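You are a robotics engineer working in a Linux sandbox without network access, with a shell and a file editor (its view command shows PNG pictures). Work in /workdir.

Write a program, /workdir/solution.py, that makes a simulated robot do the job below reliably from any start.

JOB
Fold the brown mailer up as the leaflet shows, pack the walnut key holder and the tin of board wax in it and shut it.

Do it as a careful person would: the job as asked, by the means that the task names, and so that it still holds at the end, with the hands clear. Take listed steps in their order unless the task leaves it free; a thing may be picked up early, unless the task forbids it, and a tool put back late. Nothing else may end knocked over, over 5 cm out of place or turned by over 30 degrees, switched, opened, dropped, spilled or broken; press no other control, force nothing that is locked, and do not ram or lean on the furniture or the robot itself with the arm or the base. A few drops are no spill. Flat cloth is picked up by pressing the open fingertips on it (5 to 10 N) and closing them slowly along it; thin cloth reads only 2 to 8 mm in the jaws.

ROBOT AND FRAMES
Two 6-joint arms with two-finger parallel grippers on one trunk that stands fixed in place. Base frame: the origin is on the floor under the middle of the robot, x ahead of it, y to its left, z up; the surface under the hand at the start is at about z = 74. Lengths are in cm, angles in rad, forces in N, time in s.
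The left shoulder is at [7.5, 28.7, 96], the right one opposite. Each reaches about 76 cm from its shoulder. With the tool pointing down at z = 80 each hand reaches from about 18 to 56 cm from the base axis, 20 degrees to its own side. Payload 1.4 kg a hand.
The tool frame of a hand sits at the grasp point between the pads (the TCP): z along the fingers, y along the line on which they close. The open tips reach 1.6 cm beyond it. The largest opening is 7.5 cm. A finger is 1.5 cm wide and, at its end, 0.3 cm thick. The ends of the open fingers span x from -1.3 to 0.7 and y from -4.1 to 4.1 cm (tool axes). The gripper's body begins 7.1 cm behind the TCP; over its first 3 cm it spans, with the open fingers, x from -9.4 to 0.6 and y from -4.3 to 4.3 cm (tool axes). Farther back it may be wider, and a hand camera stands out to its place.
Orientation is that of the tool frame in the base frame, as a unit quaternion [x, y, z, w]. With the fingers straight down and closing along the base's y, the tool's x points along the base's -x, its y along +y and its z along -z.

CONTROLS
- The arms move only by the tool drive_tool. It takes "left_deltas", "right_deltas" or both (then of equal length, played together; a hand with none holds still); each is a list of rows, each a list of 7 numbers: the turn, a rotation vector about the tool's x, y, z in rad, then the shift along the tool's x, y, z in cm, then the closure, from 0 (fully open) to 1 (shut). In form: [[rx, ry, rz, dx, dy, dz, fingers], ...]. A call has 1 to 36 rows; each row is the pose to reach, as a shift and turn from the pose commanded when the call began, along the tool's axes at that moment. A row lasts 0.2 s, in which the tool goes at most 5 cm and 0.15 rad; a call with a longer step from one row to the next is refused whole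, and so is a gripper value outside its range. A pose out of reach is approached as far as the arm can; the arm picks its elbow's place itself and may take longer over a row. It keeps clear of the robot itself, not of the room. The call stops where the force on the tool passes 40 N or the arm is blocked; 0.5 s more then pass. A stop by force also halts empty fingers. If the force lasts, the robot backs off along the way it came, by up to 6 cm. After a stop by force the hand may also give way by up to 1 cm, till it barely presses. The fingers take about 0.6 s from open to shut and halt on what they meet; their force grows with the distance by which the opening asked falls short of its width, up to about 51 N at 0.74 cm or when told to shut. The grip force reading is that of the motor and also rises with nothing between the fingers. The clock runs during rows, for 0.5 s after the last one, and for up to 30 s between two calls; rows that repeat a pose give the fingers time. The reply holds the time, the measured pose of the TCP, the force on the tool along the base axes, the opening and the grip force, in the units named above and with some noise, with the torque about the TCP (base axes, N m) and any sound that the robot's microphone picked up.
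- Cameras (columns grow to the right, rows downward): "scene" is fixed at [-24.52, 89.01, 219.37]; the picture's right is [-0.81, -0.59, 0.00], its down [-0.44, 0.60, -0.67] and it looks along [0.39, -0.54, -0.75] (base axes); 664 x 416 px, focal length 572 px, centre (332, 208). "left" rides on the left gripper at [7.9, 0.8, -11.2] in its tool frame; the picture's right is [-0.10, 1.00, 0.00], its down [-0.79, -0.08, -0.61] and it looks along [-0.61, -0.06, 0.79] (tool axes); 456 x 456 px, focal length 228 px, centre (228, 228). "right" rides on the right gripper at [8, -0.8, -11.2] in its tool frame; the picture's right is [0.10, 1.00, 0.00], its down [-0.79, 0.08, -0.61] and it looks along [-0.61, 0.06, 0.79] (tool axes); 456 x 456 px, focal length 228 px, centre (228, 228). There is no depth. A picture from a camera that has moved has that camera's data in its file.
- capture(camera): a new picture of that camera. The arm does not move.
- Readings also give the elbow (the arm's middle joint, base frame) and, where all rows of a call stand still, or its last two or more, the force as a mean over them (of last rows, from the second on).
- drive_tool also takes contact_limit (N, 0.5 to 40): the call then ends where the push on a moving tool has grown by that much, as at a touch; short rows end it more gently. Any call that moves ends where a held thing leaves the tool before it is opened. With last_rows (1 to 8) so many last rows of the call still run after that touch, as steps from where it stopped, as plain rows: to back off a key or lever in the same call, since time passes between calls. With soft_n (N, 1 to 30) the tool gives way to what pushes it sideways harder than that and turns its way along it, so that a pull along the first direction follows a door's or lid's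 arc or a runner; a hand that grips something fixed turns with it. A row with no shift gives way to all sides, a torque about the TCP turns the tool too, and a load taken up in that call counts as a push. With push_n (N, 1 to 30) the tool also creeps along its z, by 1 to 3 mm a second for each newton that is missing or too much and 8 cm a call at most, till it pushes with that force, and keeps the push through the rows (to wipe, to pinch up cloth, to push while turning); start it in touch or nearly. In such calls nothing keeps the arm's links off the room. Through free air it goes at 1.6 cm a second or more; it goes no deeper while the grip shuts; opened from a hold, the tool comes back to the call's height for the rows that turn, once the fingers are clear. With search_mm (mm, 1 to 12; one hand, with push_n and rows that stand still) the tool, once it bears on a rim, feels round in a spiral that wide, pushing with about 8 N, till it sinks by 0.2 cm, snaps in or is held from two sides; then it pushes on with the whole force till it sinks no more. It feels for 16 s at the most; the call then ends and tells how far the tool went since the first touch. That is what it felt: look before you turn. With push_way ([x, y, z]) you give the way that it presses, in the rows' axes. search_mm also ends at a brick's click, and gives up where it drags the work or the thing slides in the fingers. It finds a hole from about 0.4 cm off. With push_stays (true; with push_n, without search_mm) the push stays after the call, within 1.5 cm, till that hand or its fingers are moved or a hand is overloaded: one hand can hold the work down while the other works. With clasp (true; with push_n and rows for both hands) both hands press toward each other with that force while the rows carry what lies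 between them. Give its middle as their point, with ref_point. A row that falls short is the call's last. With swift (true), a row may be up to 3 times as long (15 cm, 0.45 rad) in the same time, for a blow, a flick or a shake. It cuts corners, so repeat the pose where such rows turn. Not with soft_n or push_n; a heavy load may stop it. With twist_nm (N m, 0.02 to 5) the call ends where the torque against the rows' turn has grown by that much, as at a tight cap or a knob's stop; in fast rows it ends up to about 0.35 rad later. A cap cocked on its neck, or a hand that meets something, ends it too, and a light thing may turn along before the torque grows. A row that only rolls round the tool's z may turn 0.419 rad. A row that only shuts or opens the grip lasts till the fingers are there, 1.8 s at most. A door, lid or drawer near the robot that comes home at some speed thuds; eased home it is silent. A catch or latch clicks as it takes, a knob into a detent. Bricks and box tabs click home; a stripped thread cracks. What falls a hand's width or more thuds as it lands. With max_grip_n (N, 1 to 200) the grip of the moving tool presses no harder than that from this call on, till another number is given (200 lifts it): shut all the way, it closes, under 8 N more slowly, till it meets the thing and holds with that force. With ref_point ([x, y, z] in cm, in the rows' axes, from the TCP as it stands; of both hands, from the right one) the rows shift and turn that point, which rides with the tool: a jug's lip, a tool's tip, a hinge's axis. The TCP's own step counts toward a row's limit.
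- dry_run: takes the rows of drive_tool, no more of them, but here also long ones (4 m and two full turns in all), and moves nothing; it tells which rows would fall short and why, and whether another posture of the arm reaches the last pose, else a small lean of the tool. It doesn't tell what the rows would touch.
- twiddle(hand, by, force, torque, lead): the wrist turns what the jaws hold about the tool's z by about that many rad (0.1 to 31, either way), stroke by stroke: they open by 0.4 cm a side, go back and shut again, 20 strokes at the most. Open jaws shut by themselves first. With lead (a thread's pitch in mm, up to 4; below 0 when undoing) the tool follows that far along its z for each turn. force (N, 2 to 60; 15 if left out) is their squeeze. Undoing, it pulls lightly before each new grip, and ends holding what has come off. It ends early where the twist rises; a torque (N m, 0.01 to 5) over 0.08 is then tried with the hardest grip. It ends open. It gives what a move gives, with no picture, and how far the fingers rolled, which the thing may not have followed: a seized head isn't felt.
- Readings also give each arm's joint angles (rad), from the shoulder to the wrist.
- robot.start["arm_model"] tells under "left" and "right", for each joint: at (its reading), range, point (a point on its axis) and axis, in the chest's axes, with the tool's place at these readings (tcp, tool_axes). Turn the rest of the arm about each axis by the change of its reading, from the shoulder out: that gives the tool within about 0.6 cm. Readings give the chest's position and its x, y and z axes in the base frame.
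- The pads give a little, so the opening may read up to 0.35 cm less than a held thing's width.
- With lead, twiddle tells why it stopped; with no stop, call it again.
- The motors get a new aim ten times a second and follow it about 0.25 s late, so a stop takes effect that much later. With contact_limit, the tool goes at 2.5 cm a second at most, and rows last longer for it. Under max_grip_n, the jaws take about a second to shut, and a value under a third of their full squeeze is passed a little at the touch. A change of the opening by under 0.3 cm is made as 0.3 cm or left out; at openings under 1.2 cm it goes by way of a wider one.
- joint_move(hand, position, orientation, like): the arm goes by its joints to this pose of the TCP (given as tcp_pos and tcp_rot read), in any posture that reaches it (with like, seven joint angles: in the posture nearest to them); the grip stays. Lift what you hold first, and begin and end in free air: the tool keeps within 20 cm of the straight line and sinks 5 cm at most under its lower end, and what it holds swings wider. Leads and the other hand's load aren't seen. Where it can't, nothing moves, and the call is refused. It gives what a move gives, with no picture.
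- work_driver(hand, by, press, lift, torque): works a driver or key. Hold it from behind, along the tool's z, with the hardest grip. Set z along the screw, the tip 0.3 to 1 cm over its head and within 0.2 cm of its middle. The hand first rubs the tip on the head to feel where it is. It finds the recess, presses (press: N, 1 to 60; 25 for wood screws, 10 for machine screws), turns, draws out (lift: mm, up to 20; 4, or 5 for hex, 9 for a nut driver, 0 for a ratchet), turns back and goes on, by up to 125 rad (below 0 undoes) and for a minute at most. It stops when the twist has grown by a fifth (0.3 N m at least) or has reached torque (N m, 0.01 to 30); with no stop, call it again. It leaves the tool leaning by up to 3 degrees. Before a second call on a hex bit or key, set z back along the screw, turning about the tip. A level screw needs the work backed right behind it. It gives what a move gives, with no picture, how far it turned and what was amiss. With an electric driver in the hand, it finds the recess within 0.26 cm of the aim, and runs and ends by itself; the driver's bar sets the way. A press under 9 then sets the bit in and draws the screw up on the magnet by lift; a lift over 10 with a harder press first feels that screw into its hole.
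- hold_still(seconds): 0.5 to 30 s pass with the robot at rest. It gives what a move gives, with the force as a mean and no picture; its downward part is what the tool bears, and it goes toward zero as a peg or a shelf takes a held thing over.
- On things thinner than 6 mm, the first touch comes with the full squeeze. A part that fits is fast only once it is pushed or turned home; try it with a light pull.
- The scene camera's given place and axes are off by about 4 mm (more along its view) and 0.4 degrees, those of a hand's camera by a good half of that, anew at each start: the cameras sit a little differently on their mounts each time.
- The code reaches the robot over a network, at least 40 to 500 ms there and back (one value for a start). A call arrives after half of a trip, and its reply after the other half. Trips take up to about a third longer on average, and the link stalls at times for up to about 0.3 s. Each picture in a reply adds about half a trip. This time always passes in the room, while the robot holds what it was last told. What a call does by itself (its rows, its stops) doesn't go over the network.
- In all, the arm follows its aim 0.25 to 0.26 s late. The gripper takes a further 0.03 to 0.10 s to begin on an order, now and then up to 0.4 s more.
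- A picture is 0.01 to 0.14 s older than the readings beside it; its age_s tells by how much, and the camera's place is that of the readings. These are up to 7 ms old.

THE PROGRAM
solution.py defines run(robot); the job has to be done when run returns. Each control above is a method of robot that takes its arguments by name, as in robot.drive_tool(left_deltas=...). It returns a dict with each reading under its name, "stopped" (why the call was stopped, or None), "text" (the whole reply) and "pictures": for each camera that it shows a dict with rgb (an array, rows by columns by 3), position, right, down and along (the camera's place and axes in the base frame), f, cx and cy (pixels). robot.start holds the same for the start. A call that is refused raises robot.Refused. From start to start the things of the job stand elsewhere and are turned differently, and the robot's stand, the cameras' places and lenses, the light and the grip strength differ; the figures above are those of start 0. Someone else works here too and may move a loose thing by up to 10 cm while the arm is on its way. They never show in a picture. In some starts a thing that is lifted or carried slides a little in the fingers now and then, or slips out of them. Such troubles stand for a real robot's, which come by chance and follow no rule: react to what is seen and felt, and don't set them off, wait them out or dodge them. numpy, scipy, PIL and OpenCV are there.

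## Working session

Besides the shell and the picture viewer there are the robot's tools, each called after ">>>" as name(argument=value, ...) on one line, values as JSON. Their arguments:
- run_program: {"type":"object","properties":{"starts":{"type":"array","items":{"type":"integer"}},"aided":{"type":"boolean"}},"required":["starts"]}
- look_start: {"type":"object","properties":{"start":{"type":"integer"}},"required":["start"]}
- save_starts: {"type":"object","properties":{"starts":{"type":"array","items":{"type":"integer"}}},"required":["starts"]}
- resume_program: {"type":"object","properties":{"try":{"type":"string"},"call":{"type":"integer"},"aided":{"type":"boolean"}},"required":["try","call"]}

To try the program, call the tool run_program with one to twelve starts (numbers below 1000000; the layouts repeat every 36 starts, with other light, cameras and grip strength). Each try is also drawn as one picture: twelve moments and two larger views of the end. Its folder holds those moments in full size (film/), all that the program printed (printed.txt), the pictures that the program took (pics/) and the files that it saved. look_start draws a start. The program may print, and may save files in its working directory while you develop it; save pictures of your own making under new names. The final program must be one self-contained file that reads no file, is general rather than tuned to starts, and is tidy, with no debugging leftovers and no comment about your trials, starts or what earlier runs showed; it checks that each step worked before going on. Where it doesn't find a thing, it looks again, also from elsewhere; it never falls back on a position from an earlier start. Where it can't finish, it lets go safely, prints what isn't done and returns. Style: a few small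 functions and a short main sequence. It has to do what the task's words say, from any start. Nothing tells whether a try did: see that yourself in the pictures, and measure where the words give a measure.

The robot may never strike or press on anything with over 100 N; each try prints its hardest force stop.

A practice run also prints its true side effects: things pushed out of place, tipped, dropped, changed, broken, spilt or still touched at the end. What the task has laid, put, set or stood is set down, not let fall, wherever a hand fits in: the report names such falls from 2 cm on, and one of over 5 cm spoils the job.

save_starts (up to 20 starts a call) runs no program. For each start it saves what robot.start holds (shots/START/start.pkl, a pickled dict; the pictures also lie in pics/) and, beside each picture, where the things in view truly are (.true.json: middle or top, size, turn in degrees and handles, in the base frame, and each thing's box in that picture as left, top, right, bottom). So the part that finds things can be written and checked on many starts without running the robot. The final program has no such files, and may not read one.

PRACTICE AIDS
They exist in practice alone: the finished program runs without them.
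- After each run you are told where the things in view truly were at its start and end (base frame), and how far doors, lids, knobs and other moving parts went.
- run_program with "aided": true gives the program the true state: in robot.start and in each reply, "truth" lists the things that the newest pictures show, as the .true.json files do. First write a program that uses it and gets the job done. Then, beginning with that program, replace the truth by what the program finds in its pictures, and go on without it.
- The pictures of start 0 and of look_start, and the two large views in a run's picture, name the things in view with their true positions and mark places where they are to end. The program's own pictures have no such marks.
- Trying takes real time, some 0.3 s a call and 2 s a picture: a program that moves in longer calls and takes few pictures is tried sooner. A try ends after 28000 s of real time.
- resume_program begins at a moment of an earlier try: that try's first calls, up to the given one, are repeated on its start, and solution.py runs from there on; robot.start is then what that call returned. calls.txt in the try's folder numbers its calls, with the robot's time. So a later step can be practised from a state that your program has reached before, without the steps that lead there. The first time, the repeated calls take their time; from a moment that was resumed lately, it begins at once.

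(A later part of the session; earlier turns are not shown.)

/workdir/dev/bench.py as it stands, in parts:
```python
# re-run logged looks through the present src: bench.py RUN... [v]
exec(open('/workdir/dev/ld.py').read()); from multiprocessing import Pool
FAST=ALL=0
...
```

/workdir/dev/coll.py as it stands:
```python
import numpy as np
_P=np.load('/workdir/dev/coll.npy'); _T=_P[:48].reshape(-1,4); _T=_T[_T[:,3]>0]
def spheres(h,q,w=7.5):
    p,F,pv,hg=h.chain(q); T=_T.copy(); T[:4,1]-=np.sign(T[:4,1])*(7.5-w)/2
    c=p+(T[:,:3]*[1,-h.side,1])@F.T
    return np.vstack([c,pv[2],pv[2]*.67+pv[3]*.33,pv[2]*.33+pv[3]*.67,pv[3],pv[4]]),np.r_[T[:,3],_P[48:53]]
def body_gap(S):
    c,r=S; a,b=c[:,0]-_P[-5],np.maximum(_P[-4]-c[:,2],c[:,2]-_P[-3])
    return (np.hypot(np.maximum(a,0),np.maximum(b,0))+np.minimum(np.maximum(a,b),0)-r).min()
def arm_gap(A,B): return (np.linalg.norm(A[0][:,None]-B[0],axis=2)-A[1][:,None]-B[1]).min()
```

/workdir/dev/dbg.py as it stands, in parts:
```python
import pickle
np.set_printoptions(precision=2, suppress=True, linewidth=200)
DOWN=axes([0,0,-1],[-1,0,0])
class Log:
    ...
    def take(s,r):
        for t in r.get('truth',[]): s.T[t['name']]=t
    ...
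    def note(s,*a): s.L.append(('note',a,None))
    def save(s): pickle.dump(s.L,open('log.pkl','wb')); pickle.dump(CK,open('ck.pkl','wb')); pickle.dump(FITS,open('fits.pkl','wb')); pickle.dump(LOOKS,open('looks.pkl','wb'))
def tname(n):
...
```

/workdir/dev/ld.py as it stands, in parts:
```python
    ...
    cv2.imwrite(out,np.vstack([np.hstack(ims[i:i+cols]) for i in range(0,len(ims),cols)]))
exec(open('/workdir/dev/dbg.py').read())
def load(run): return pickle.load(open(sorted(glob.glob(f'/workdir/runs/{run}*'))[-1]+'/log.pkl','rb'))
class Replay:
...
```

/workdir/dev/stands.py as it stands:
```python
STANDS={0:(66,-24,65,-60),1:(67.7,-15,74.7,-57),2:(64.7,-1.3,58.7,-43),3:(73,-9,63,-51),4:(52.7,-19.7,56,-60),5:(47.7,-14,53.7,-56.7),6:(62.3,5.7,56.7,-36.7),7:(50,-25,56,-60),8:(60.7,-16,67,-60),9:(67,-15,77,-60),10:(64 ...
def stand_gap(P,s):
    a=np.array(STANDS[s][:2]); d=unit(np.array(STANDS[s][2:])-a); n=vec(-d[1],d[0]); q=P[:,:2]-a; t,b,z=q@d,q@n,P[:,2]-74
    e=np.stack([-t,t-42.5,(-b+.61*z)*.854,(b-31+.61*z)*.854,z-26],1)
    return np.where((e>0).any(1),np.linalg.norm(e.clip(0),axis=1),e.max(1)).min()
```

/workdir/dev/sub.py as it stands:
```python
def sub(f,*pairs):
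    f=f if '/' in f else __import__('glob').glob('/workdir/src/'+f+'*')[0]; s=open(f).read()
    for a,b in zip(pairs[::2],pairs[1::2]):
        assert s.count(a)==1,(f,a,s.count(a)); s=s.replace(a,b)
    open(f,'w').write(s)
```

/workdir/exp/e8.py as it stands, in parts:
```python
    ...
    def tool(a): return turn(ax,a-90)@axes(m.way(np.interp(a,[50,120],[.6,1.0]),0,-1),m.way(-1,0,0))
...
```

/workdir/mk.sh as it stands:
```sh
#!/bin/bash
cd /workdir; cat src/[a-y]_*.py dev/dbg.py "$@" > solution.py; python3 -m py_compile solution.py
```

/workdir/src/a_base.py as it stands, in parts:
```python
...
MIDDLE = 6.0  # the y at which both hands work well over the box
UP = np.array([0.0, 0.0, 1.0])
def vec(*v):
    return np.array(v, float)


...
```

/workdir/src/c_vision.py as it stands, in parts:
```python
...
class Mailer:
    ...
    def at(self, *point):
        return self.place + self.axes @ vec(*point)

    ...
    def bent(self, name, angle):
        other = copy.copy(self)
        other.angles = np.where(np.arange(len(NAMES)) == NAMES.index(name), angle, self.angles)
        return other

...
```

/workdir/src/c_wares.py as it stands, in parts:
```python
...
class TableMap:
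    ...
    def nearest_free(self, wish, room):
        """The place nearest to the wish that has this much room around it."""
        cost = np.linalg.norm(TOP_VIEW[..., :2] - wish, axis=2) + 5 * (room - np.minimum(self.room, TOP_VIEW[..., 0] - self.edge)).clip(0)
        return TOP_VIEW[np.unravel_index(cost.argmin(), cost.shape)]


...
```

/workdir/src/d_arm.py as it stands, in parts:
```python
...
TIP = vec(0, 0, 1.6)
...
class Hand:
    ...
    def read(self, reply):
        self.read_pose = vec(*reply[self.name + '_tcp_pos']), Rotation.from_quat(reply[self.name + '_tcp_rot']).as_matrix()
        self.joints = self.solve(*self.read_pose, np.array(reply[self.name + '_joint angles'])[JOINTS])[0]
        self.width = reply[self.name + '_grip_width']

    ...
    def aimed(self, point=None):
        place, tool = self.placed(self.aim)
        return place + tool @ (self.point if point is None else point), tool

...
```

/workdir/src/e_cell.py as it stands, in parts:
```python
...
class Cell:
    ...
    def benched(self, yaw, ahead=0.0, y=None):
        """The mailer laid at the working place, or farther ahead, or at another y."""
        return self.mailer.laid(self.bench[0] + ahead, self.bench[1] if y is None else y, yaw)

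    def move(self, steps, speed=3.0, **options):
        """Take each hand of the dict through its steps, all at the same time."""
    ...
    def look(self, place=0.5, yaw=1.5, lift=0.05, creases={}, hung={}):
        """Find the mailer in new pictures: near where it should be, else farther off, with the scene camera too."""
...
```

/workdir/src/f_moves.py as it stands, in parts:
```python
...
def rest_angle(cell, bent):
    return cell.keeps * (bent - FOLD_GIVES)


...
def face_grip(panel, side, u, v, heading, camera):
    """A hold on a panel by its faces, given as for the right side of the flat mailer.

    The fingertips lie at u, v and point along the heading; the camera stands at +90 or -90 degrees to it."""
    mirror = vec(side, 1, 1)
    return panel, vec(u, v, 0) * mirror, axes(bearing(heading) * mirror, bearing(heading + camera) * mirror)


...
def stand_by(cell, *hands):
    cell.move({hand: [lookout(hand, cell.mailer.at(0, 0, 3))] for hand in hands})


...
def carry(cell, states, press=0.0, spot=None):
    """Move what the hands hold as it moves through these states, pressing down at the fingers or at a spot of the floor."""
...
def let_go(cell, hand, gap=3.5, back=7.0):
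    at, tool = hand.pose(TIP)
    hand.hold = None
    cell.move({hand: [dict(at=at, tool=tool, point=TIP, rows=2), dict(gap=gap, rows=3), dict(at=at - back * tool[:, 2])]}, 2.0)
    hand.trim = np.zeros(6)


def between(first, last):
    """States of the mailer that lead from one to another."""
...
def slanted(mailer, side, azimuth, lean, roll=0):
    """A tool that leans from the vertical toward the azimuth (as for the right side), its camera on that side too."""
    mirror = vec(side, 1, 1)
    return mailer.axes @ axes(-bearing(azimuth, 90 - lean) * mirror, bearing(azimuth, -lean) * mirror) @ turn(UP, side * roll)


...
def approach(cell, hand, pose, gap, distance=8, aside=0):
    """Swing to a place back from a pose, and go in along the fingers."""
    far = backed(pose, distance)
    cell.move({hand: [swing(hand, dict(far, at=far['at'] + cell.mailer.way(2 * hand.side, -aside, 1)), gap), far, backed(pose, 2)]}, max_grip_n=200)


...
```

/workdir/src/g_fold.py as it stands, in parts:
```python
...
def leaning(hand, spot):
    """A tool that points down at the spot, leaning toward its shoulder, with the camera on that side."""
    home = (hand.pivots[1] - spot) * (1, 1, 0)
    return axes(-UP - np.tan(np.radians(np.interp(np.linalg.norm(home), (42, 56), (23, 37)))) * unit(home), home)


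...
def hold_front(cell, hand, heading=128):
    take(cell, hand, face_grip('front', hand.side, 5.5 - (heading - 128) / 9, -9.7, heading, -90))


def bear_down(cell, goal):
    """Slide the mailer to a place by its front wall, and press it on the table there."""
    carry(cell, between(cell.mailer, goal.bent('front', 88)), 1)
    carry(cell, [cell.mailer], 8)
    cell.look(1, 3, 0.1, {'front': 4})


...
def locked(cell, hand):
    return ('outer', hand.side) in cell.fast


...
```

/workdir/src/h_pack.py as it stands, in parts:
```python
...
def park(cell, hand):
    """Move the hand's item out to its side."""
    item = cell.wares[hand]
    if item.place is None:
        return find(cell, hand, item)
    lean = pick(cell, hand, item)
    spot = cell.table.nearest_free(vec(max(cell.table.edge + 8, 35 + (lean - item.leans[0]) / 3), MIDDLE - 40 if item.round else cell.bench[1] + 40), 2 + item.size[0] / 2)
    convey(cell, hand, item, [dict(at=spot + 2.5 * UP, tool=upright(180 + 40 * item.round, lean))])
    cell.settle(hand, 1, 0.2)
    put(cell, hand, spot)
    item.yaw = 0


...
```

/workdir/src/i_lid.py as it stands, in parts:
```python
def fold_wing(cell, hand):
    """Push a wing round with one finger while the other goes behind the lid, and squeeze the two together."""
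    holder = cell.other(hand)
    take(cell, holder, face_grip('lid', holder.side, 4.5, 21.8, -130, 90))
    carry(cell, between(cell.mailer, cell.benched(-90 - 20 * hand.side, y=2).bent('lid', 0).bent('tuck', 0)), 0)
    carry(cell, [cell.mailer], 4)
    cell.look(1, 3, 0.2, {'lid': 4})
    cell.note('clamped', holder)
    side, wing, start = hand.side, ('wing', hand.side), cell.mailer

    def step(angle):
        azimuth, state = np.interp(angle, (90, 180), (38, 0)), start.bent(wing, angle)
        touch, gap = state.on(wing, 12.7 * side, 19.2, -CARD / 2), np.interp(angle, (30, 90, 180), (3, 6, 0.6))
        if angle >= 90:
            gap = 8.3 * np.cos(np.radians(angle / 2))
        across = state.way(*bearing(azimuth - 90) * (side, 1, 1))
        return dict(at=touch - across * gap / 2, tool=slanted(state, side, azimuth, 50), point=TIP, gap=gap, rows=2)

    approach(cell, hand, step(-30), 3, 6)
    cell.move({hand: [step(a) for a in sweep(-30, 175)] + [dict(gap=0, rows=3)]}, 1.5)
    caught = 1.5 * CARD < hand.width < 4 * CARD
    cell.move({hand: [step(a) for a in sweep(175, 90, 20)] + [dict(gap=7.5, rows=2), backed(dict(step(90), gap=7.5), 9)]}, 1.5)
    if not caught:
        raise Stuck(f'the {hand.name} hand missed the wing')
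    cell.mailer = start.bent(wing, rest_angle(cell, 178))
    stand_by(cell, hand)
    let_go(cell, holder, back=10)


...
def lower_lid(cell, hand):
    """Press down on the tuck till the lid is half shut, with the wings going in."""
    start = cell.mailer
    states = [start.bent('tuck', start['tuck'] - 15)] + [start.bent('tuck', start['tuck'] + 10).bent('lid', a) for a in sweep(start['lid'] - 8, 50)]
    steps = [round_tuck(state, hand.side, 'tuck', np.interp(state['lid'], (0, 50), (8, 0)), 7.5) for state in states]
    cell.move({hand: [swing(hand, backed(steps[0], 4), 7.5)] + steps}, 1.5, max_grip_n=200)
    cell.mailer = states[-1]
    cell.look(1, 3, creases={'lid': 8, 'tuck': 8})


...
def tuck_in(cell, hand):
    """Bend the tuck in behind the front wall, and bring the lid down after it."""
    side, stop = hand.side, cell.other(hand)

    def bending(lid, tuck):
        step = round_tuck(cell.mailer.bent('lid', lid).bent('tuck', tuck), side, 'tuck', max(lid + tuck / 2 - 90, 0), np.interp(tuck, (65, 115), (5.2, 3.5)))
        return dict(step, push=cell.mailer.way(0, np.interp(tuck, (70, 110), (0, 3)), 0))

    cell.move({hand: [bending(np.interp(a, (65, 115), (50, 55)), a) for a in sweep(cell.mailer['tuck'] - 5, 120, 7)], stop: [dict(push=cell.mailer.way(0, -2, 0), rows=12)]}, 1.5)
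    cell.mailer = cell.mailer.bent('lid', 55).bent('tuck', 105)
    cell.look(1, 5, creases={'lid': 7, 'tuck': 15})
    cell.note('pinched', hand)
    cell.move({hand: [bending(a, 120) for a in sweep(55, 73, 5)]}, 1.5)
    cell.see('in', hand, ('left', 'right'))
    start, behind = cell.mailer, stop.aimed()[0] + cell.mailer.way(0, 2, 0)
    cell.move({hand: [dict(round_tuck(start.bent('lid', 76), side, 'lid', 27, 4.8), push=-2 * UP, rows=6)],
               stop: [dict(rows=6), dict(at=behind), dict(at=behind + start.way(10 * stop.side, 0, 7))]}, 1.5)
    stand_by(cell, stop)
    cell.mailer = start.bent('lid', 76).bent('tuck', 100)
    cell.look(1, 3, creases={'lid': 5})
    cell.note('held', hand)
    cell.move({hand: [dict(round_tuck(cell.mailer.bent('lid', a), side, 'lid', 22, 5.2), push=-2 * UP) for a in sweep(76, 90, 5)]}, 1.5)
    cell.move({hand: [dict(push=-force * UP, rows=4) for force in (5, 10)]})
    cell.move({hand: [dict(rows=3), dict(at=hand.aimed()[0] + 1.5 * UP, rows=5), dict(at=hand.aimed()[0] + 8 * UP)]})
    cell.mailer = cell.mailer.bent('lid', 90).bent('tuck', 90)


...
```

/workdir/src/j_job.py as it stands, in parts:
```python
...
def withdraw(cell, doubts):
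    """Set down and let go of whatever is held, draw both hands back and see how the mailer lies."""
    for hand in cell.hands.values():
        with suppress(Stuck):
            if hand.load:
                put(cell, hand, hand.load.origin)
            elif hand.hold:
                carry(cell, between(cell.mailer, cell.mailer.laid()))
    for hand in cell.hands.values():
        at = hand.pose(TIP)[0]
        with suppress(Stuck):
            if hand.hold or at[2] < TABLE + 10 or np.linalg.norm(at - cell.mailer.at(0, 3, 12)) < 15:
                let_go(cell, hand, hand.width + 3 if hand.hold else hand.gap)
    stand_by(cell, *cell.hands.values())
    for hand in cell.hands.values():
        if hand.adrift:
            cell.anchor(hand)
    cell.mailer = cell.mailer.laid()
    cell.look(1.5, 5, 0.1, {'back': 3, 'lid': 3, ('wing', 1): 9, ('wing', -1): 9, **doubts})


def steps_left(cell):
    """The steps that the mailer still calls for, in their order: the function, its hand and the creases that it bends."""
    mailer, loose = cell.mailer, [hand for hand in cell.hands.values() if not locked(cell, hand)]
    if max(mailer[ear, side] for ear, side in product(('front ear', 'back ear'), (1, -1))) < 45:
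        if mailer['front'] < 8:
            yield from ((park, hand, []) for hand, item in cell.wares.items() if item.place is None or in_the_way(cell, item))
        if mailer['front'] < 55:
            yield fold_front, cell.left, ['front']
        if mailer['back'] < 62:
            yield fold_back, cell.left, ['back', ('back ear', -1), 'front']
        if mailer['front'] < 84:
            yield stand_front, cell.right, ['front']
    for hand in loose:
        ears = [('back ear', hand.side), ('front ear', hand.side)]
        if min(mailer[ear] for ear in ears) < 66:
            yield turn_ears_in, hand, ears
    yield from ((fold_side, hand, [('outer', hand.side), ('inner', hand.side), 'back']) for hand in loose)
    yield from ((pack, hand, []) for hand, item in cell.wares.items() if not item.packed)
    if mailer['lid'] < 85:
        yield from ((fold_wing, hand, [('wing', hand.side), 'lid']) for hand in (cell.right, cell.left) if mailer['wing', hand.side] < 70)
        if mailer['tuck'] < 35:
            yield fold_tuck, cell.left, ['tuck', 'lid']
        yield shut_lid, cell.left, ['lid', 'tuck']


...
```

```bash
cd /workdir; cat src/c_vision.py; cat dev/d.sh dev/all.sh
```

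```text
class View:
    """A picture and the pose of the camera that took it."""

    def __init__(self, picture):
        self.rgb = cv2.GaussianBlur(picture['rgb'].astype(np.float32), (0, 0), 0.7)
        self.eye, self.axes = camera_pose(picture)
        self.focal, self.centre = picture['f'], vec(picture['cx'], picture['cy']) - 0.5
        red, green, blue = np.moveaxis(self.rgb, 2, 0)
        chroma = (red - blue) / (red + blue + 8)
        tan = (chroma > 0.16) & (green > 0.7 * red)
        card = np.median(chroma[tan]) if tan.sum() > 500 else 0.28
        table = np.median(chroma[chroma < -0.06]) if (chroma < -0.06).sum() > 500 else card - 0.5
        self.tan = (chroma - table) / (card - table)
        self.light = np.log(red + green + blue + 12)

    def project(self, points):
        local = (points - self.eye) @ self.axes
        return self.centre + self.focal * local[..., :2] / np.maximum(local[..., 2:], 0.5), local[..., 2]

    def rays(self, pixels):
        return np.concatenate([(pixels - self.centre) / self.focal, np.ones_like(pixels[..., :1])], -1) @ self.axes.T

    @staticmethod
    def sample(image, pixels):
        return cv2.remap(image, pixels.astype(np.float32), None, cv2.INTER_LINEAR, borderValue=(np.nan,) * 3)


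def fingertip_pixel(view, guess):
    """The top of the dark finger near this pixel, or None where it doesn't stand out."""
    corner = np.int32(guess) - (12, 10)
    patch = np.exp(cv2.resize(view.light[corner[1]:corner[1] + 28, corner[0]:corner[0] + 25], None, fx=4, fy=4, interpolation=cv2.INTER_CUBIC))
    finger, ground = np.percentile(patch[-24:], 20), np.median(patch[:40])
    rows, columns = np.nonzero(patch < (finger + ground) / 2)
    if ground > 1.4 * finger and rows.min() > 2:
        return corner + (vec(columns[rows < rows.min() + 12].mean(), rows.min()) - 1.5) / 4


def camera_pose(picture):
    return vec(*picture['position']), Rotation.from_matrix(np.column_stack([picture[k] for k in ('right', 'down', 'along')])).as_matrix()


def carriers():
    """For each panel, which creases carry it."""
    table = np.eye(len(NAMES), dtype=bool)
    for i, name in enumerate(NAMES[1:], 1):
        table[i] |= table[NAMES.index(PANELS[name][0])]
    return table[:, 1:]


CARRIERS = carriers()


class Mailer:
    """Where the mailer's floor is and how far each crease is bent."""

    def __init__(self, x, y, yaw):
        self.place, self.axes, self.angles = vec(x, y, TABLE + CARD / 2), turn(UP, yaw), np.zeros(len(NAMES))

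    def at(self, *point):
        return self.place + self.axes @ vec(*point)

    def way(self, *direction):
        return self.axes @ vec(*direction)

    def poses(self):
        turns, shifts = panel_poses(self.angles)
        return self.axes @ turns, self.place + shifts @ self.axes.T

    def __getitem__(self, name):
        return self.angles[NAMES.index(name)]

    @property
    def yaw(self):
        return np.degrees(np.arctan2(self.axes[1, 0], self.axes[0, 0]))

    def frame(self, name):
        """The turn and shift that bring a panel from its flat place to where it is."""
        return [part[NAMES.index(name)] for part in self.poses()]

    def on(self, name, *flat):
        spin, shift = self.frame(name)
        return spin @ vec(*flat) + shift

    def moved(self, shift=0.0, spin=np.eye(3), about=None):
        other, about = copy.copy(self), self.place if about is None else about
        other.place, other.axes = about + spin @ (self.place - about) + shift, spin @ self.axes
        return other

    def bent(self, name, angle):
        other = copy.copy(self)
        other.angles = np.where(np.arange(len(NAMES)) == NAMES.index(name), angle, self.angles)
        return other

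    def hinge(self, name):
        """A point of a panel's crease, and the axis about which it folds."""
        _, point, way, _ = PANELS[name]
        return self.on(name, *point, 0), self.frame(name)[0] @ np.cross(vec(*way, 0), UP)

    def hung(self, name, angle):
        """With a crease bent to this angle by a swing of the floor, not of the panel."""
        point, axis = self.hinge(name)
        return self.bent(name, angle).moved(spin=turn(axis, self[name] - angle), about=point)

    def laid(self, *pose):
        """Flat on the table, where it is or at this x, y and yaw."""
        other = Mailer(*(pose or (*self.place[:2], self.yaw)))
        other.angles = self.angles
        return other

    def shift(self, step):
        self.place, self.axes = self.place + step[:3], rot(step[3:6]) @ self.axes
        self.angles = self.angles + np.degrees(np.r_[0, step[6:]])

    def edges(self, view, margin=-4):
        """The outline points that the view should show: place, pixel, outward pixel normal, panel, card behind."""
        turns, shifts = poses = self.poses()
        frames = turns[EDGE_PANEL]
        points = np.einsum('nij,nj->ni', frames, EDGE_POINT) + shifts[EDGE_PANEL]
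        outward, face = np.einsum('nij,nj->ni', frames, EDGE_NORMAL), frames[:, :, 2]
        sight = points - view.eye
        across = np.cross(sight, np.cross(face, outward))
        across *= np.sign(np.sum(across * outward, 1))[:, None] / np.linalg.norm(across, axis=1)[:, None]
        rim = points + CARD / 2 * face * np.sign(np.sum(across * face, 1))[:, None]
        pixels, depth = view.project(rim)
        along = view.project(rim + 0.01 * np.cross(face, outward))[0] - pixels
        normals = along[:, ::-1] * (1, -1) / (np.linalg.norm(along, axis=1)[:, None] + 1e-12)
        normals *= np.sign(np.sum(normals * (view.project(rim + 0.01 * across)[0] - pixels), 1))[:, None]
        seen = (~EDGE_CREASE | (np.abs(self.angles[EDGE_PANEL]) > 40)) & (depth > 3) & (pixels > -margin).all(1) & (pixels < vec(*view.tan.shape[::-1]) - 1 + margin).all(1)
        keep = np.flatnonzero(seen)
        reach = first_hit(poses, view.eye, sight[keep] - 0.1 * outward[keep])[1]
        keep = keep[reach > 1 - 0.25 / depth[keep]]
        behind = first_hit(poses, view.eye, view.rays(pixels[keep] + 2 * normals[keep]))[0] >= 0
        return rim[keep], pixels[keep], normals[keep], EDGE_PANEL[keep], behind

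    def support(self, view, span):
        """How well the view bears this outline out, to within the span in pixels."""
        _, pixels, normals, _, behind = self.edges(view)
        if not len(pixels):
            return 0
        plain = np.abs(view.sample(view.tan, (pixels - 3 * normals)[None])[0] - 0.5) > 0.22
        return np.sum(edge_scores(view, pixels, normals, behind, span).max(1).clip(0, 1) * np.where(behind, 0.5, 1) - 0.2 * plain)

    def flanks(self, view, width, margin=-4):
        """Points just inside and just outside of the mailer's silhouette."""
        points, pixels, normals, _, behind = self.edges(view, margin)
        depth = view.project(points)[1][:, None]
        return [(view.eye + depth * view.rays(pixels + side * normals * np.maximum(width * view.focal / depth, 2.5)))[~behind] for side in (-1, 1)]

    def agreement(self, view):
        """How many points of the silhouette the view bears out, and how many it contradicts."""
        inner, outer = self.flanks(view, 0.25)
        if not len(inner):
            return vec(0, 0)
        inside, outside = (view.sample(view.tan, view.project(points)[0][None])[0] for points in (inner, outer))
        x, y, _ = (view.eye + (outer - view.eye) * (TABLE - view.eye[2]) / np.minimum(outer[:, 2:] - view.eye[2], -0.01)).T
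        return vec(np.sum((inside > 0.7) & (outside < 0.33)), np.sum((inside < 0.33) | ((outside > 0.8) & (np.abs(x - 58) < 24) & (np.abs(y) < 52))))

    def sought(self, views, reach, spin, step):
        """The mailer, shifted and turned on the table to where the views show its silhouette."""
        offsets = np.arange(-reach, reach + step, step)
        shifts = np.stack(np.meshgrid(offsets, offsets, 0), -1).reshape(-1, 1, 3)
        spins, flanks, scores = np.arange(-spin, spin + 1, 3 * step), [self.flanks(view, 0.8 * step, 400) for view in views], []
        for degrees in spins:
            scores.append(np.zeros(len(shifts)))
            for view, sides in zip(views, flanks):
                if len(sides[0]) > 3:
                    inside, outside = (view.sample(view.tan, view.project((points[::3] - self.place) @ turn(UP, -degrees) + self.place + shifts)[0]) for points in sides)
                    scores[-1] += np.sum((inside > 0.7) & (outside < 0.33), 1) - np.sum(inside < 0.33, 1)
        best = np.unravel_index(np.argmax(scores), np.shape(scores))
        return self.moved(shifts[best[1], 0], turn(UP, spins[best[0]]))

    def slopes(self, view, points, normals, panels):
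        """How fast the points' pixels move along their normals with the mailer's state, and with the camera's pose."""
        turns, shifts = self.poses()
        local = (points - view.eye) @ view.axes
        grad = np.column_stack([normals, -np.sum(normals * local[:, :2], 1) / local[:, 2]]) * view.focal / local[:, 2:] @ view.axes.T
        creases = list(PANELS.values())[1:]
        hinge = np.einsum('pij,pj->pi', turns[1:], [vec(*c[1], 0) for c in creases]) + shifts[1:]
        axis = np.einsum('pij,pj->pi', turns[1:], [np.cross(vec(*c[2], 0), UP) for c in creases])
        bend = np.einsum('npi,ni->np', np.cross(axis, points[:, None] - hinge), grad) * CARRIERS[panels]
        return np.hstack([grad, np.cross(points - self.place, grad), bend]), -np.hstack([grad, np.cross(points - view.eye, grad)])


def edge_scores(view, pixels, normals, behind, span):
    """How much each offset along the normals looks like the edge of a panel."""
    spots = pixels[:, None] + np.arange(-span - 3, span + 4)[:, None] * normals[:, None]
    tan, light = view.sample(view.tan, spots), view.sample(view.light, spots)
    inside, outside = tan[:, :-6], np.minimum(tan[:, 6:], tan[:, 5:-1])
    on_table = (tan[:, 2:-4] - tan[:, 4:-2]) * 2.5 * (inside > 0.7) * (outside < 0.33)
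    on_card = np.abs(light[:, 2:-4] - light[:, 4:-2]) * 8 * (inside > 0.75) * (tan[:, 6:] > 0.75)
    return np.nan_to_num(np.where(behind[:, None], on_card, on_table)).clip(0)


def best_offsets(scores, spread):
    span = scores.shape[1] // 2
    peak = np.zeros_like(scores)
    peak[:, 1:-1] = np.minimum(scores, 1)[:, 1:-1] * (scores[:, 1:-1] >= np.maximum(scores[:, :-2], scores[:, 2:]))
    best = (peak * np.exp(-0.5 * (np.arange(-span, span + 1) / spread[:, None]) ** 2)).argmax(1).clip(1, 2 * span - 1)
    rows = np.arange(len(best))
    low, mid, high = (scores[rows, best + k] for k in (-1, 0, 1))
    offset = best - span + 0.5 * (low - high) / np.minimum(low - 2 * mid + high, -1e-6)
    return offset, (peak[rows, best] > 0.3) & (np.abs(offset) < 2.5 * spread)


#!/bin/bash
cd /workdir; python3 dev/dry.py ${1:-9} | grep -v '^   !! . card[^,]*$' | cut -c1-200 | sed 's/\(== [a-z_]*\).*/\1/' | tr '\n' '~' | sed 's/~==/ ==/g' | tr '~' '\n'
#!/bin/bash
cd /workdir; for b in "$@"; do echo $b; done | xargs -P2 -I{} sh -c 'python3 dev/dry.py {} > /tmp/d_{}.txt 2>&1'
for b in "$@"; do echo "$b $(grep '^edge' /tmp/d_$b.txt) $(grep -o '== park_.' /tmp/d_$b.txt | cut -c9 | tr -d '\n') | $(grep '!!' /tmp/d_$b.txt | python3 -c "
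import sys,re
W={}
for l in sys.stdin:
    st='/'.join(re.findall(r' (\w+):\d+',l)[:2])
    for k,v in re.findall(r'(arms|. body|. stand|. table) (-?[\d.]+)',l): W[st+':'+k]=min(W.get(st+':'+k,9),float(v))
print(', '.join(f'{k} {v}' for k,v in W.items() if v<(.7 if 'stand' in k[-6:] else -.35)))")"; grep 'TROUBLE\|Error' /tmp/d_$b.txt | head -1 | cut -c1-190; done
```

```bash
cd /workdir; python3 - <<'E'
exec(open('dev/sub.py').read())
sub('i_','''    take(cell, holder, face_grip('lid', holder.side, 4.5, 21.8, -130, 90))
    carry(cell, between(cell.mailer, cell.benched(-90 - 20 * hand.side, y=2).bent('lid', 0).bent('tuck', 0)), 0)
    carry(cell, [cell.mailer], 4)
''','''    hold_front(cell, holder)  # slid by its lid, the box would shake what is in it to the front
    bear_down(cell, cell.benched(-90 - 20 * hand.side, y=2))
    let_go(cell, holder)
    stand_by(cell, holder)
    take(cell, holder, face_grip('lid', holder.side, 4.5, 21.8, -130, 90))
    carry(cell, [cell.mailer], 4)
''','''    start = cell.mailer
    states = [start.bent('tuck', start['tuck'] - 15)]''','''    start = cell.mailer.bent('tuck', min(cell.mailer['tuck'], rest_angle(cell, 120)))
    states = [start.bent('tuck', start['tuck'] - 15)]''',
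"    cell.mailer = cell.mailer.bent('lid', 90).bent('tuck', 90)\n","    cell.mailer = cell.mailer.bent('lid', 90)\n")
open('src/i_lid.py','a').write('''

def press_lid(cell, hand):
    """Press a nearly shut lid home."""
    pose = dict(at=cell.mailer.at(0, -3.5, 6.45), tool=slanted(cell.mailer, hand.side, 0, 30), point=TIP)
    approach(cell, hand, dict(pose, at=pose['at'] + 3 * UP), 0, 5)
    cell.move({hand: [dict(pose, push=-force * UP, rows=5) for force in (2, 8, 14)]}, 0.7)
    cell.move({hand: [dict(rows=3), dict(at=pose['at'] + 8 * UP)]})
''')
sub('j_','''    if mailer['lid'] < 85:
''','''    if mailer['lid'] < 25:
''','''        yield shut_lid, cell.left, ['lid', 'tuck']
''','''    if mailer['lid'] < 68:
        yield shut_lid, cell.left, ['lid']
    if mailer['lid'] < 87:
        yield press_lid, cell.left, ['lid']
''','''    cell.look(1.5, 5, 0.1, {'back': 3, 'lid': 3, ('wing', 1): 9, ('wing', -1): 9, **doubts})''',
'''    wings = {('wing', side): 9 for side in (1, -1) if cell.mailer['lid'] < 25}
    cell.look(1.5, 5, 0.1, {'back': 3, 'lid': 3, **wings, **doubts})''')
E
./mk.sh exp/g1.py; time dev/all.sh 4 5 21 33 6 1
```

```text
4 edge 17 bench [40. 10.] l | 
5 edge 17 bench [40. 16.] lr | pack/convey:arms -1.5, pack/put:arms -4.0
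21 edge 27 bench [40.  8.] l | 
33 edge 17 bench [40. 16.] l | 
6 edge 17 bench [40. 18.] r | 
1 edge 27 bench [40.  8.] lr | 
real	0m43.363s
user	1m22.489s
sys	0m0.874s
```

```bash
cd /workdir; grep -n -B6 -A3 'arms -' /tmp/d_5.txt | cut -c1-220 | head -40; cat dev/dry.py | head -90
```

```text
1-== survey [39.5 19.5 74.2] -85
2-edge 17 bench [40. 16.]
3-== park_l [39.5 19.5 74.2] -85
4-== park_r [39.5 19.5 74.2] -85
5-   !! l body 0.5  fold_front:1110 scoop_front:1061
6:   !! arms -0.0  fold_front:1111 unpin:1045
7-== fold_front_l [43.  14.  74.2] -55
8-   !! l card 0.4 palm:Lw fold_back:1167 take_back_ear:1135 fork:890
9-   !! l card -0.7 palm:Lw fold_back:1167 take_back_ear:1138 shut:872
--
29-   !! l card -1.6 palm:Li fold_side:1309 roll_side:1272 let_go:914
30-   !! l card 0.4 fing:Lw fold_side:1310 seat_side:1286
31-== fold_side_l [40.  16.  74.2] -90
32-   !! l card 0.3 fing:lid fold_side:1301 hold_side:1226 take:895 fork:890
33-== fold_side_r [40.   6.  74.2] -90
34-   !! l card -0.5 palm:Lw pack:1414 convey:1370
35:   !! arms -1.5 , l card -0.7 palm:Lw pack:1416 convey:1370
36:   !! arms -0.3 , l card 0.3 palm:Rw pack:1419 convey:1370
37-   !! l card -1.2 fing:Ri pack:1421 put:1380 convey:1370
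38:   !! arms -4.0 , l card -1.2 fing:Rt pack:1421 put:1382
39-== pack_l [40.   6.  74.2] -90
40-== pack_r [40.   6.  74.2] -90
41-   !! l card -0.0 fing:tuck fold_wing:1430 take:896 shut:872
# kinematic dry run of solution.py: python3 dev/dry.py START
import sys,pickle,json,glob,os,traceback,numpy as np
from scipy.spatial.transform import Rotation
s=sys.argv[1]; G={}
exec(compile(open('/workdir/solution.py').read(),'solution.py','exec'),G); exec(open('/workdir/dev/hull.py').read(),G)
st=pickle.load(open(f'/workdir/shots/{s}/start.pkl','rb'))
st['truth']=[t for f in glob.glob(f'/workdir/shots/{s}/pics/*.true.json') for t in json.load(open(f))['things']]
coll=G['coll']; C=G['Cell']; TIP=G['TIP']; clock=[0,0]; seen=set()
def move(c,steps,speed=3.0,**k):
    plans={}
    for h,way in steps.items():
        A=[]; cmd=h.command; h.command=lambda q,p,A=A,cmd=cmd:(A.append((q,h.gap,cmd(q,p))),A[-1][2])[1]
        try: rows=h.plan(way,speed)
        finally: del h.command
        h.deltas(rows); plans[h]=A
    st=[f for f in traceback.extract_stack() if f.filename=='solution.py' and f.name not in('run','<dictcomp>','work','attempt')]
    W={}; n=max(map(len,plans.values())); clock[0]+=.9+.2*n; pts=G['cloud'](c.mailer) if c.mailer else None
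    def keep(k,v,t=''):
        if v<W.get(k,(99,))[0]: W[k]=(v,t)
    for i in range(n):
        Q={h:(plans[h][min(i,len(plans[h])-1)] if h in plans else (h.aim,h.gap,getattr(h,'cq',h.aim))) for h in c.hands.values()}
        S={h:coll.spheres(h,*Q[h][:2]) for h in Q}; SC={h:coll.spheres(h,Q[h][2],Q[h][1]) for h in Q}; keep('arms',min(coll.arm_gap(*S.values()),coll.arm_gap(*SC.values()))-1)
        for h in Q:
            at,R=h.placed(Q[h][0]); at=at+R@TIP; N=h.name[0]
            if h in plans and i%2==0: keep(N+' stand',stand_gap(hand_pts(at,R,Q[h][1],S[h]),int(s)%36))
            if h in plans: keep(N+' body',min(coll.body_gap(S[h]),coll.body_gap(SC[h]))-1); keep(N+' table',G['table_gap'](h,at,R,Q[h][1])-1); keep(N+' joint',G['margin'](h,Q[h][0])*10); keep(N+' cjoint',G['margin'](h,Q[h][2])*10+.5)
            if pts is not None and not any(f.name=='carry' for f in st):
                g,t=G['card_gap'](c.mailer,h,at,R,max(Q[h][1],.3),pts=pts)
                if h in plans and not(t.startswith('tip') and g>-.7): keep(N+' card',g,t)
    bad={k:v for k,v in W.items() if v[0]<.7}
    key=tuple(f.lineno for f in st)
    if bad and key not in seen: seen.add(key); print('   !!',', '.join(f'{k} {v:.1f} {t}' for k,(v,t) in bad.items()),' '.join(f'{f.name}:{f.lineno}' for f in st))
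    for h in plans:
        c.clicked|=any(f.name=='seat_side' for f in st); h.cq=plans[h][-1][2]; h.joints=h.aim-(h.true_joints(h.aim)-h.aim); h.sent_joints=h.joints; h.width=(.7 if st[-1].name=='fold_wing' else c.wares[h].width if h.gap==0 and any(f.name in('pick','convey') for f in st) else max(h.gap,.27)) if k.get('max_grip_n',200)>20 else 6.3
class Fake: Refused=type('R',(Exception,),{}); start=st
exec(open('/workdir/dev/stands.py').read()); unit,vec=G['unit'],G['vec']
def hand_pts(at,R,gap,S):
    V=np.array([(x,s*(t+gap/2),z) for x,t,z in G['_F'][0]+G['_F'][1] for s in(1,-1)]+G['_B'][0]+G['_B'][1]+[(8.7+a,b,-12.2+d) for a in(-2.2,2.2) for b in(-3,3) for d in(-2.2,2.2)])
    W=S[0][-5:]; r=S[1][-5:,None]; return np.vstack([(V-TIP)@R.T+at,W+r*(1,0,0),W+r*(0,-1,0),W+r*(.7,-.7,0)])
T={t['name']:t for t in st['truth']}
def look(c,*a,**k):
    clock[1]+=2; f=sys._getframe(1)
    if f.f_code.co_name=='push_over': c.mailer=c.mailer.bent(f.f_locals['panel'],f.f_locals['sprung'])
    return []
def search(c,views):
    c.mailer=G['true_mailer'](T)
    for it in c.wares.values(): t=[t for n,t in T.items() if it.name in n][0]; it.place=vec(*t['centre'][:2],74); it.yaw=t['yaw']
def tm(s,views,blank):
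    P=G['TOP_VIEW']; a,b,c,d=STANDS[int(sys.argv[1])%36]; v=G['View'](st['pictures']['scene']); bare=v.sample(v.tan,v.project(P)[0])<.2; s.edge=min((17,22,27,32),key=lambda e:abs(e-P[0,np.argmax(bare.mean(0)>.2),0]))
    s.room=np.min([np.linalg.norm(P[...,:2]-p,axis=2) for p in np.linspace((a,b),(c,d),30)],0)
class V: camera='left'; locate=lambda s:(0,0,0)
C.look=look; C.search=search; C.move=move; C.fit=lambda *a,**k:100; C.find_fingertips=lambda *a:0; C.picture=lambda *a:clock.__setitem__(1,clock[1]+1) or V()
def note(c,tag,h=None): m=c.mailer; tag.startswith('==') and print(tag,m.place.round(1),round(m.yaw))
C.note=note; G['TableMap'].__init__=tm; G['Item'].spotted=lambda s,v:True; G['Log'].save=lambda s:0; G['DRY']=True; _t=C.told; C.told=lambda c,w,i=None:i or _t(c,w)
G['run'](Fake()); print('dry time %.0f s, %d pictures'%tuple(clock))
```

```bash
cd /workdir; cat > exp/w2.py <<'E'
_convey=convey
def convey(cell,hand,item,steps,speed=3.):
    _convey(cell,hand,item,steps,speed); at,tool=hand.aimed(); print('convey',hand.name,at.round(1),'z',tool[:,2].round(2),'x',tool[:,0].round(2),'pt',hand.point.round(1),hand.aim.round(2),item.yaw)
E
./mk.sh exp/w2.py; python3 dev/dry.py 5 | grep '^convey left'; python3 dev/dry.py 4 | grep '^convey left' | tail -5;  ./mk.sh exp/g1.py
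```

```text
convey left [22.4 40.7 76. ] z [-0.37  0.05 -0.93] x [-0.92  0.11  0.37] pt [-0.2  0.   1.9] [-0.33  0.56  2.17  0.77  1.74 -0.43] -7.0
convey left [25.  56.  76.5] z [-0.37  0.   -0.93] x [-0.93  0.    0.37] pt [-0.2  0.   1.9] [-0.72  0.83  1.62  1.    1.83 -0.68] -7.0
convey left [25. 56. 74.] z [-0.37  0.   -0.93] x [-0.93  0.    0.37] pt [-0.2  0.   1.9] [-0.72  0.89  1.63  0.93  1.83 -0.68] -7.0
convey left [25. 56. 76.] z [-0.37  0.   -0.93] x [-0.93  0.    0.37] pt [-0.2  0.   1.9] [-0.72  0.84  1.62  0.98  1.83 -0.68] 0
convey left [25.  56.  76.5] z [-0.37  0.   -0.93] x [-0.93  0.    0.37] pt [-0.2  0.   1.9] [-0.72  0.83  1.62  1.    1.83 -0.68] 0
convey left [25. 56. 74.] z [-0.37  0.   -0.93] x [-0.93  0.    0.37] pt [-0.2  0.   1.9] [-0.72  0.89  1.63  0.93  1.83 -0.68] 0
convey left [25. 56. 76.] z [-0.37  0.   -0.93] x [-0.93  0.    0.37] pt [-0.2  0.   1.9] [-0.72  0.84  1.62  0.98  1.83 -0.68] 0
convey left [36.  28.  77.7] z [-0.32  0.19 -0.93] x [-0.8   0.46  0.37] pt [-0.2  0.   1.9] [ 0.19  0.84  1.55  1.12  1.69 -0.32] 0
convey left [37.   6.  83.7] z [ 0.27  0.37 -0.89] x [-0.11  0.93  0.36] pt [-0.2  0.   1.9] [ 0.92  0.81  1.35  1.14  2.02 -0.56] 0
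convey left [42.5  6.  81.4] z [ 0.27  0.37 -0.89] x [-0.11  0.93  0.36] pt [-0.2  0.   1.9] [ 0.83  0.98  1.13  1.15  2.03 -0.66] 0
convey left [43.   6.  74.9] z [ 0.27  0.37 -0.89] x [-0.11  0.93  0.36] pt [-0.2  0.   1.9] [ 0.82  1.11  1.15  0.99  2.03 -0.67] 0
convey left [35. 50. 76.] z [ 0.17  0.   -0.98] x [-0.98  0.   -0.17] pt [0.1 0.  1.9] [-0.58  0.56  1.96  0.49  1.48 -0.58] 0
convey left [36.  28.  77.6] z [ 0.15 -0.09 -0.98] x [-0.85  0.49 -0.17] pt [0.1 0.  1.9] [ 0.08  0.37  2.18  0.44  1.5  -0.43] 0
convey left [37.   6.  83.6] z [ 0.29 -0.17 -0.94] x [ 0.05  0.98 -0.17] pt [0.1 0.  1.9] [ 0.78  0.36  1.95  0.5   1.64 -0.83] 0
convey left [42.5  6.  81.4] z [ 0.29 -0.17 -0.94] x [ 0.05  0.98 -0.17] pt [0.1 0.  1.9] [ 0.68  0.54  1.78  0.49  1.61 -0.92] 0
convey left [43.   6.  74.9] z [ 0.29 -0.17 -0.94] x [ 0.05  0.98 -0.17] pt [0.1 0.  1.9] [ 0.68  0.69  1.83  0.28  1.61 -0.93] 0
```

```bash
cd /workdir; grep -n -A14 'def body_gap' dev/coll.py | cut -c1-220; grep -n 'BOX\|PLATE' dev/coll.py | head -5 | cut -c1-220
```

```text
7:def body_gap(S):
8-    c,r=S; a,b=c[:,0]-_P[-5],np.maximum(_P[-4]-c[:,2],c[:,2]-_P[-3])
9-    return (np.hypot(np.maximum(a,0),np.maximum(b,0))+np.minimum(np.maximum(a,b),0)-r).min()
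10-def arm_gap(A,B): return (np.linalg.norm(A[0][:,None]-B[0],axis=2)-A[1][:,None]-B[1]).min()
```

```bash
cd /workdir; python3 - <<'E'
exec(open('dev/sub.py').read())
sub('h_','''    spot = cell.table.nearest_free(vec(max(cell.table.edge + 8, 35 + (lean - item.leans[0]) / 3), MIDDLE - 40 if item.round else cell.bench[1] + 40), 2 + item.size[0] / 2)
''','''    x, y = (34, MIDDLE - 30 * hand.side) if locked(cell, hand) else (35 + (lean - item.leans[0]) / 3, MIDDLE - 40 if item.round else cell.bench[1] + 40)
    spot = cell.table.nearest_free(vec(max(cell.table.edge + 8, x), y), 2 + item.size[0] / 2)
''')
E
./mk.sh exp/g1.py; time dev/all.sh $(seq 0 35) | grep -v '| $'
```

```text
13 edge 17 bench [40.  8.] l | fold_front/slide_blank:r body -1.6
26 edge 27 bench [40.  8.] r | pack/park:l body -2.4
27 edge 17 bench [40. 12.] l | fold_front/slide_blank:l body -0.6
real	4m15.033s
user	8m15.402s
sys	0m5.667s
```

```bash
cd /workdir; grep -h 'body -' /tmp/d_13.txt /tmp/d_26.txt /tmp/d_27.txt | cut -c1-200;  ./mk.sh exp/w2.py; python3 dev/dry.py 26 | grep '^convey left' | head -4; python3 - <<'E'
import json,glob
for s in (13,26,27):
    T={t['name']:t for f in glob.glob(f'/workdir/shots/{s}/pics/*.true.json') for t in json.load(open(f))['things']}
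    print(s,[(n[:6],T[n]['centre'][:2],T[n]['yaw']) for n in T if n=='brown mailer' or 'key h' in n or 'tin of' in n])
E
./mk.sh exp/g1.py
```

```text
   !! r body -0.2  fold_front:1101 slide_blank:1006
   !! r body -1.6  fold_front:1101 slide_blank:1007
   !! l body -2.4  pack:1411 park:1403 put:1382
   !! l body -0.6  fold_front:1101 slide_blank:1007
convey left [58.9 50.6 76. ] z [ 0.5  -0.25 -0.83] x [-0.74  0.38 -0.56] pt [0.3 0.  1.8] [-0.46  1.13  0.97  0.68  1.11 -0.84] -27.0
convey left [35.  36.  76.5] z [ 0.56  0.   -0.83] x [-0.83  0.   -0.56] pt [0.3 0.  1.8] [-0.26  0.17  2.67 -0.26  1.43 -0.22] -27.0
convey left [35. 36. 74.] z [ 0.56  0.   -0.83] x [-0.83  0.   -0.56] pt [0.3 0.  1.8] [-0.26  0.3   2.69 -0.41  1.43 -0.22] -27.0
convey left [35. 36. 76.] z [ 0.17  0.   -0.98] x [-0.98  0.   -0.17] pt [0.1 0.  1.9] [-0.2   0.4   2.22  0.36  1.54 -0.19] 0
13 [('brown ', [30.8, -7.2], -114.0), ('walnut', [30.7, 25.4], 128.0), ('tin of', [27.4, -44.7], 119.0)]
26 [('brown ', [46.7, 15.5], -121.0), ('walnut', [58.9, 50.6], -27.0), ('tin of', [54.7, -20.1], 97.0)]
27 [('brown ', [36.9, 6.8], 0.0), ('walnut', [39.9, 43.6], 96.0), ('tin of', [39.4, -25.7], 128.0)]
```

```bash
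cd /workdir; python3 - <<'E'
exec(open('dev/sub.py').read())
sub('h_','''    x, y = (34, MIDDLE - 30 * hand.side) if locked(cell, hand) else (35 + (lean - item.leans[0]) / 3, MIDDLE - 40 if item.round else cell.bench[1] + 40)
    spot = cell.table.nearest_free(vec(max(cell.table.edge + 8, x), y), 2 + item.size[0] / 2)
''','''    x, y = max(35 + (lean - item.leans[0]) / 3, cell.table.edge + 8), MIDDLE - 40 if item.round else cell.bench[1] + 40
    spot = cell.table.nearest_free((max(x, 34), MIDDLE - 30 * hand.side) if locked(cell, hand) else (x, y), 2 + item.size[0] / 2)
''')
sub('g_',"(42, 56), (23, 37)","(26, 36, 42, 56), (8, 23, 23, 37)")
E
./mk.sh exp/g1.py; dev/all.sh 13 26 27 5
```

```text
13 edge 17 bench [40.  8.] l | 
26 edge 27 bench [40.  8.] r | 
27 edge 17 bench [40. 12.] l | 
5 edge 17 bench [40. 16.] lr | 
```

```bash
cd /workdir; python3 - <<'E'
s=open('dev/dbg.py').read()
s=s.replace("import pickle\n","""import pickle,builtins
NOTES=[]
def print(*a):
    line=' '.join(map(str,a)); NOTES.append(line)
    if 'DRY' in globals() or 'LOUD' in globals(): builtins.print(line)
    elif 'TROUBLE' in line or 'DONE' in line: builtins.print(line[:170])
""",1)
s=s.replace("def save(s): ","def save(s): open('notes.txt','w').write('\\n'.join(NOTES)+'\\n'); ")
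open('dev/dbg.py','w').write(s)
s=open('dev/ld.py').read()
s=s.replace("def load(run)","del print\ndef load(run)")
open('dev/ld.py','w').write(s)
E
echo "LOUD=1" > exp/loud.py; ./mk.sh exp/g1.py; dev/d.sh 9 | tail -3 | cut -c1-200
```

```text
   !! l table 0.5 , l card 0.7 fing:Li fold_side:1303 raise_side:1241 == fold_side_l == fold_side_r == pack_l == pack_r == fold_wing_r == fold_wing_l == fold_tuck_l == shut_lid_l
DONE
dry time 618 s, 176 pictures
```

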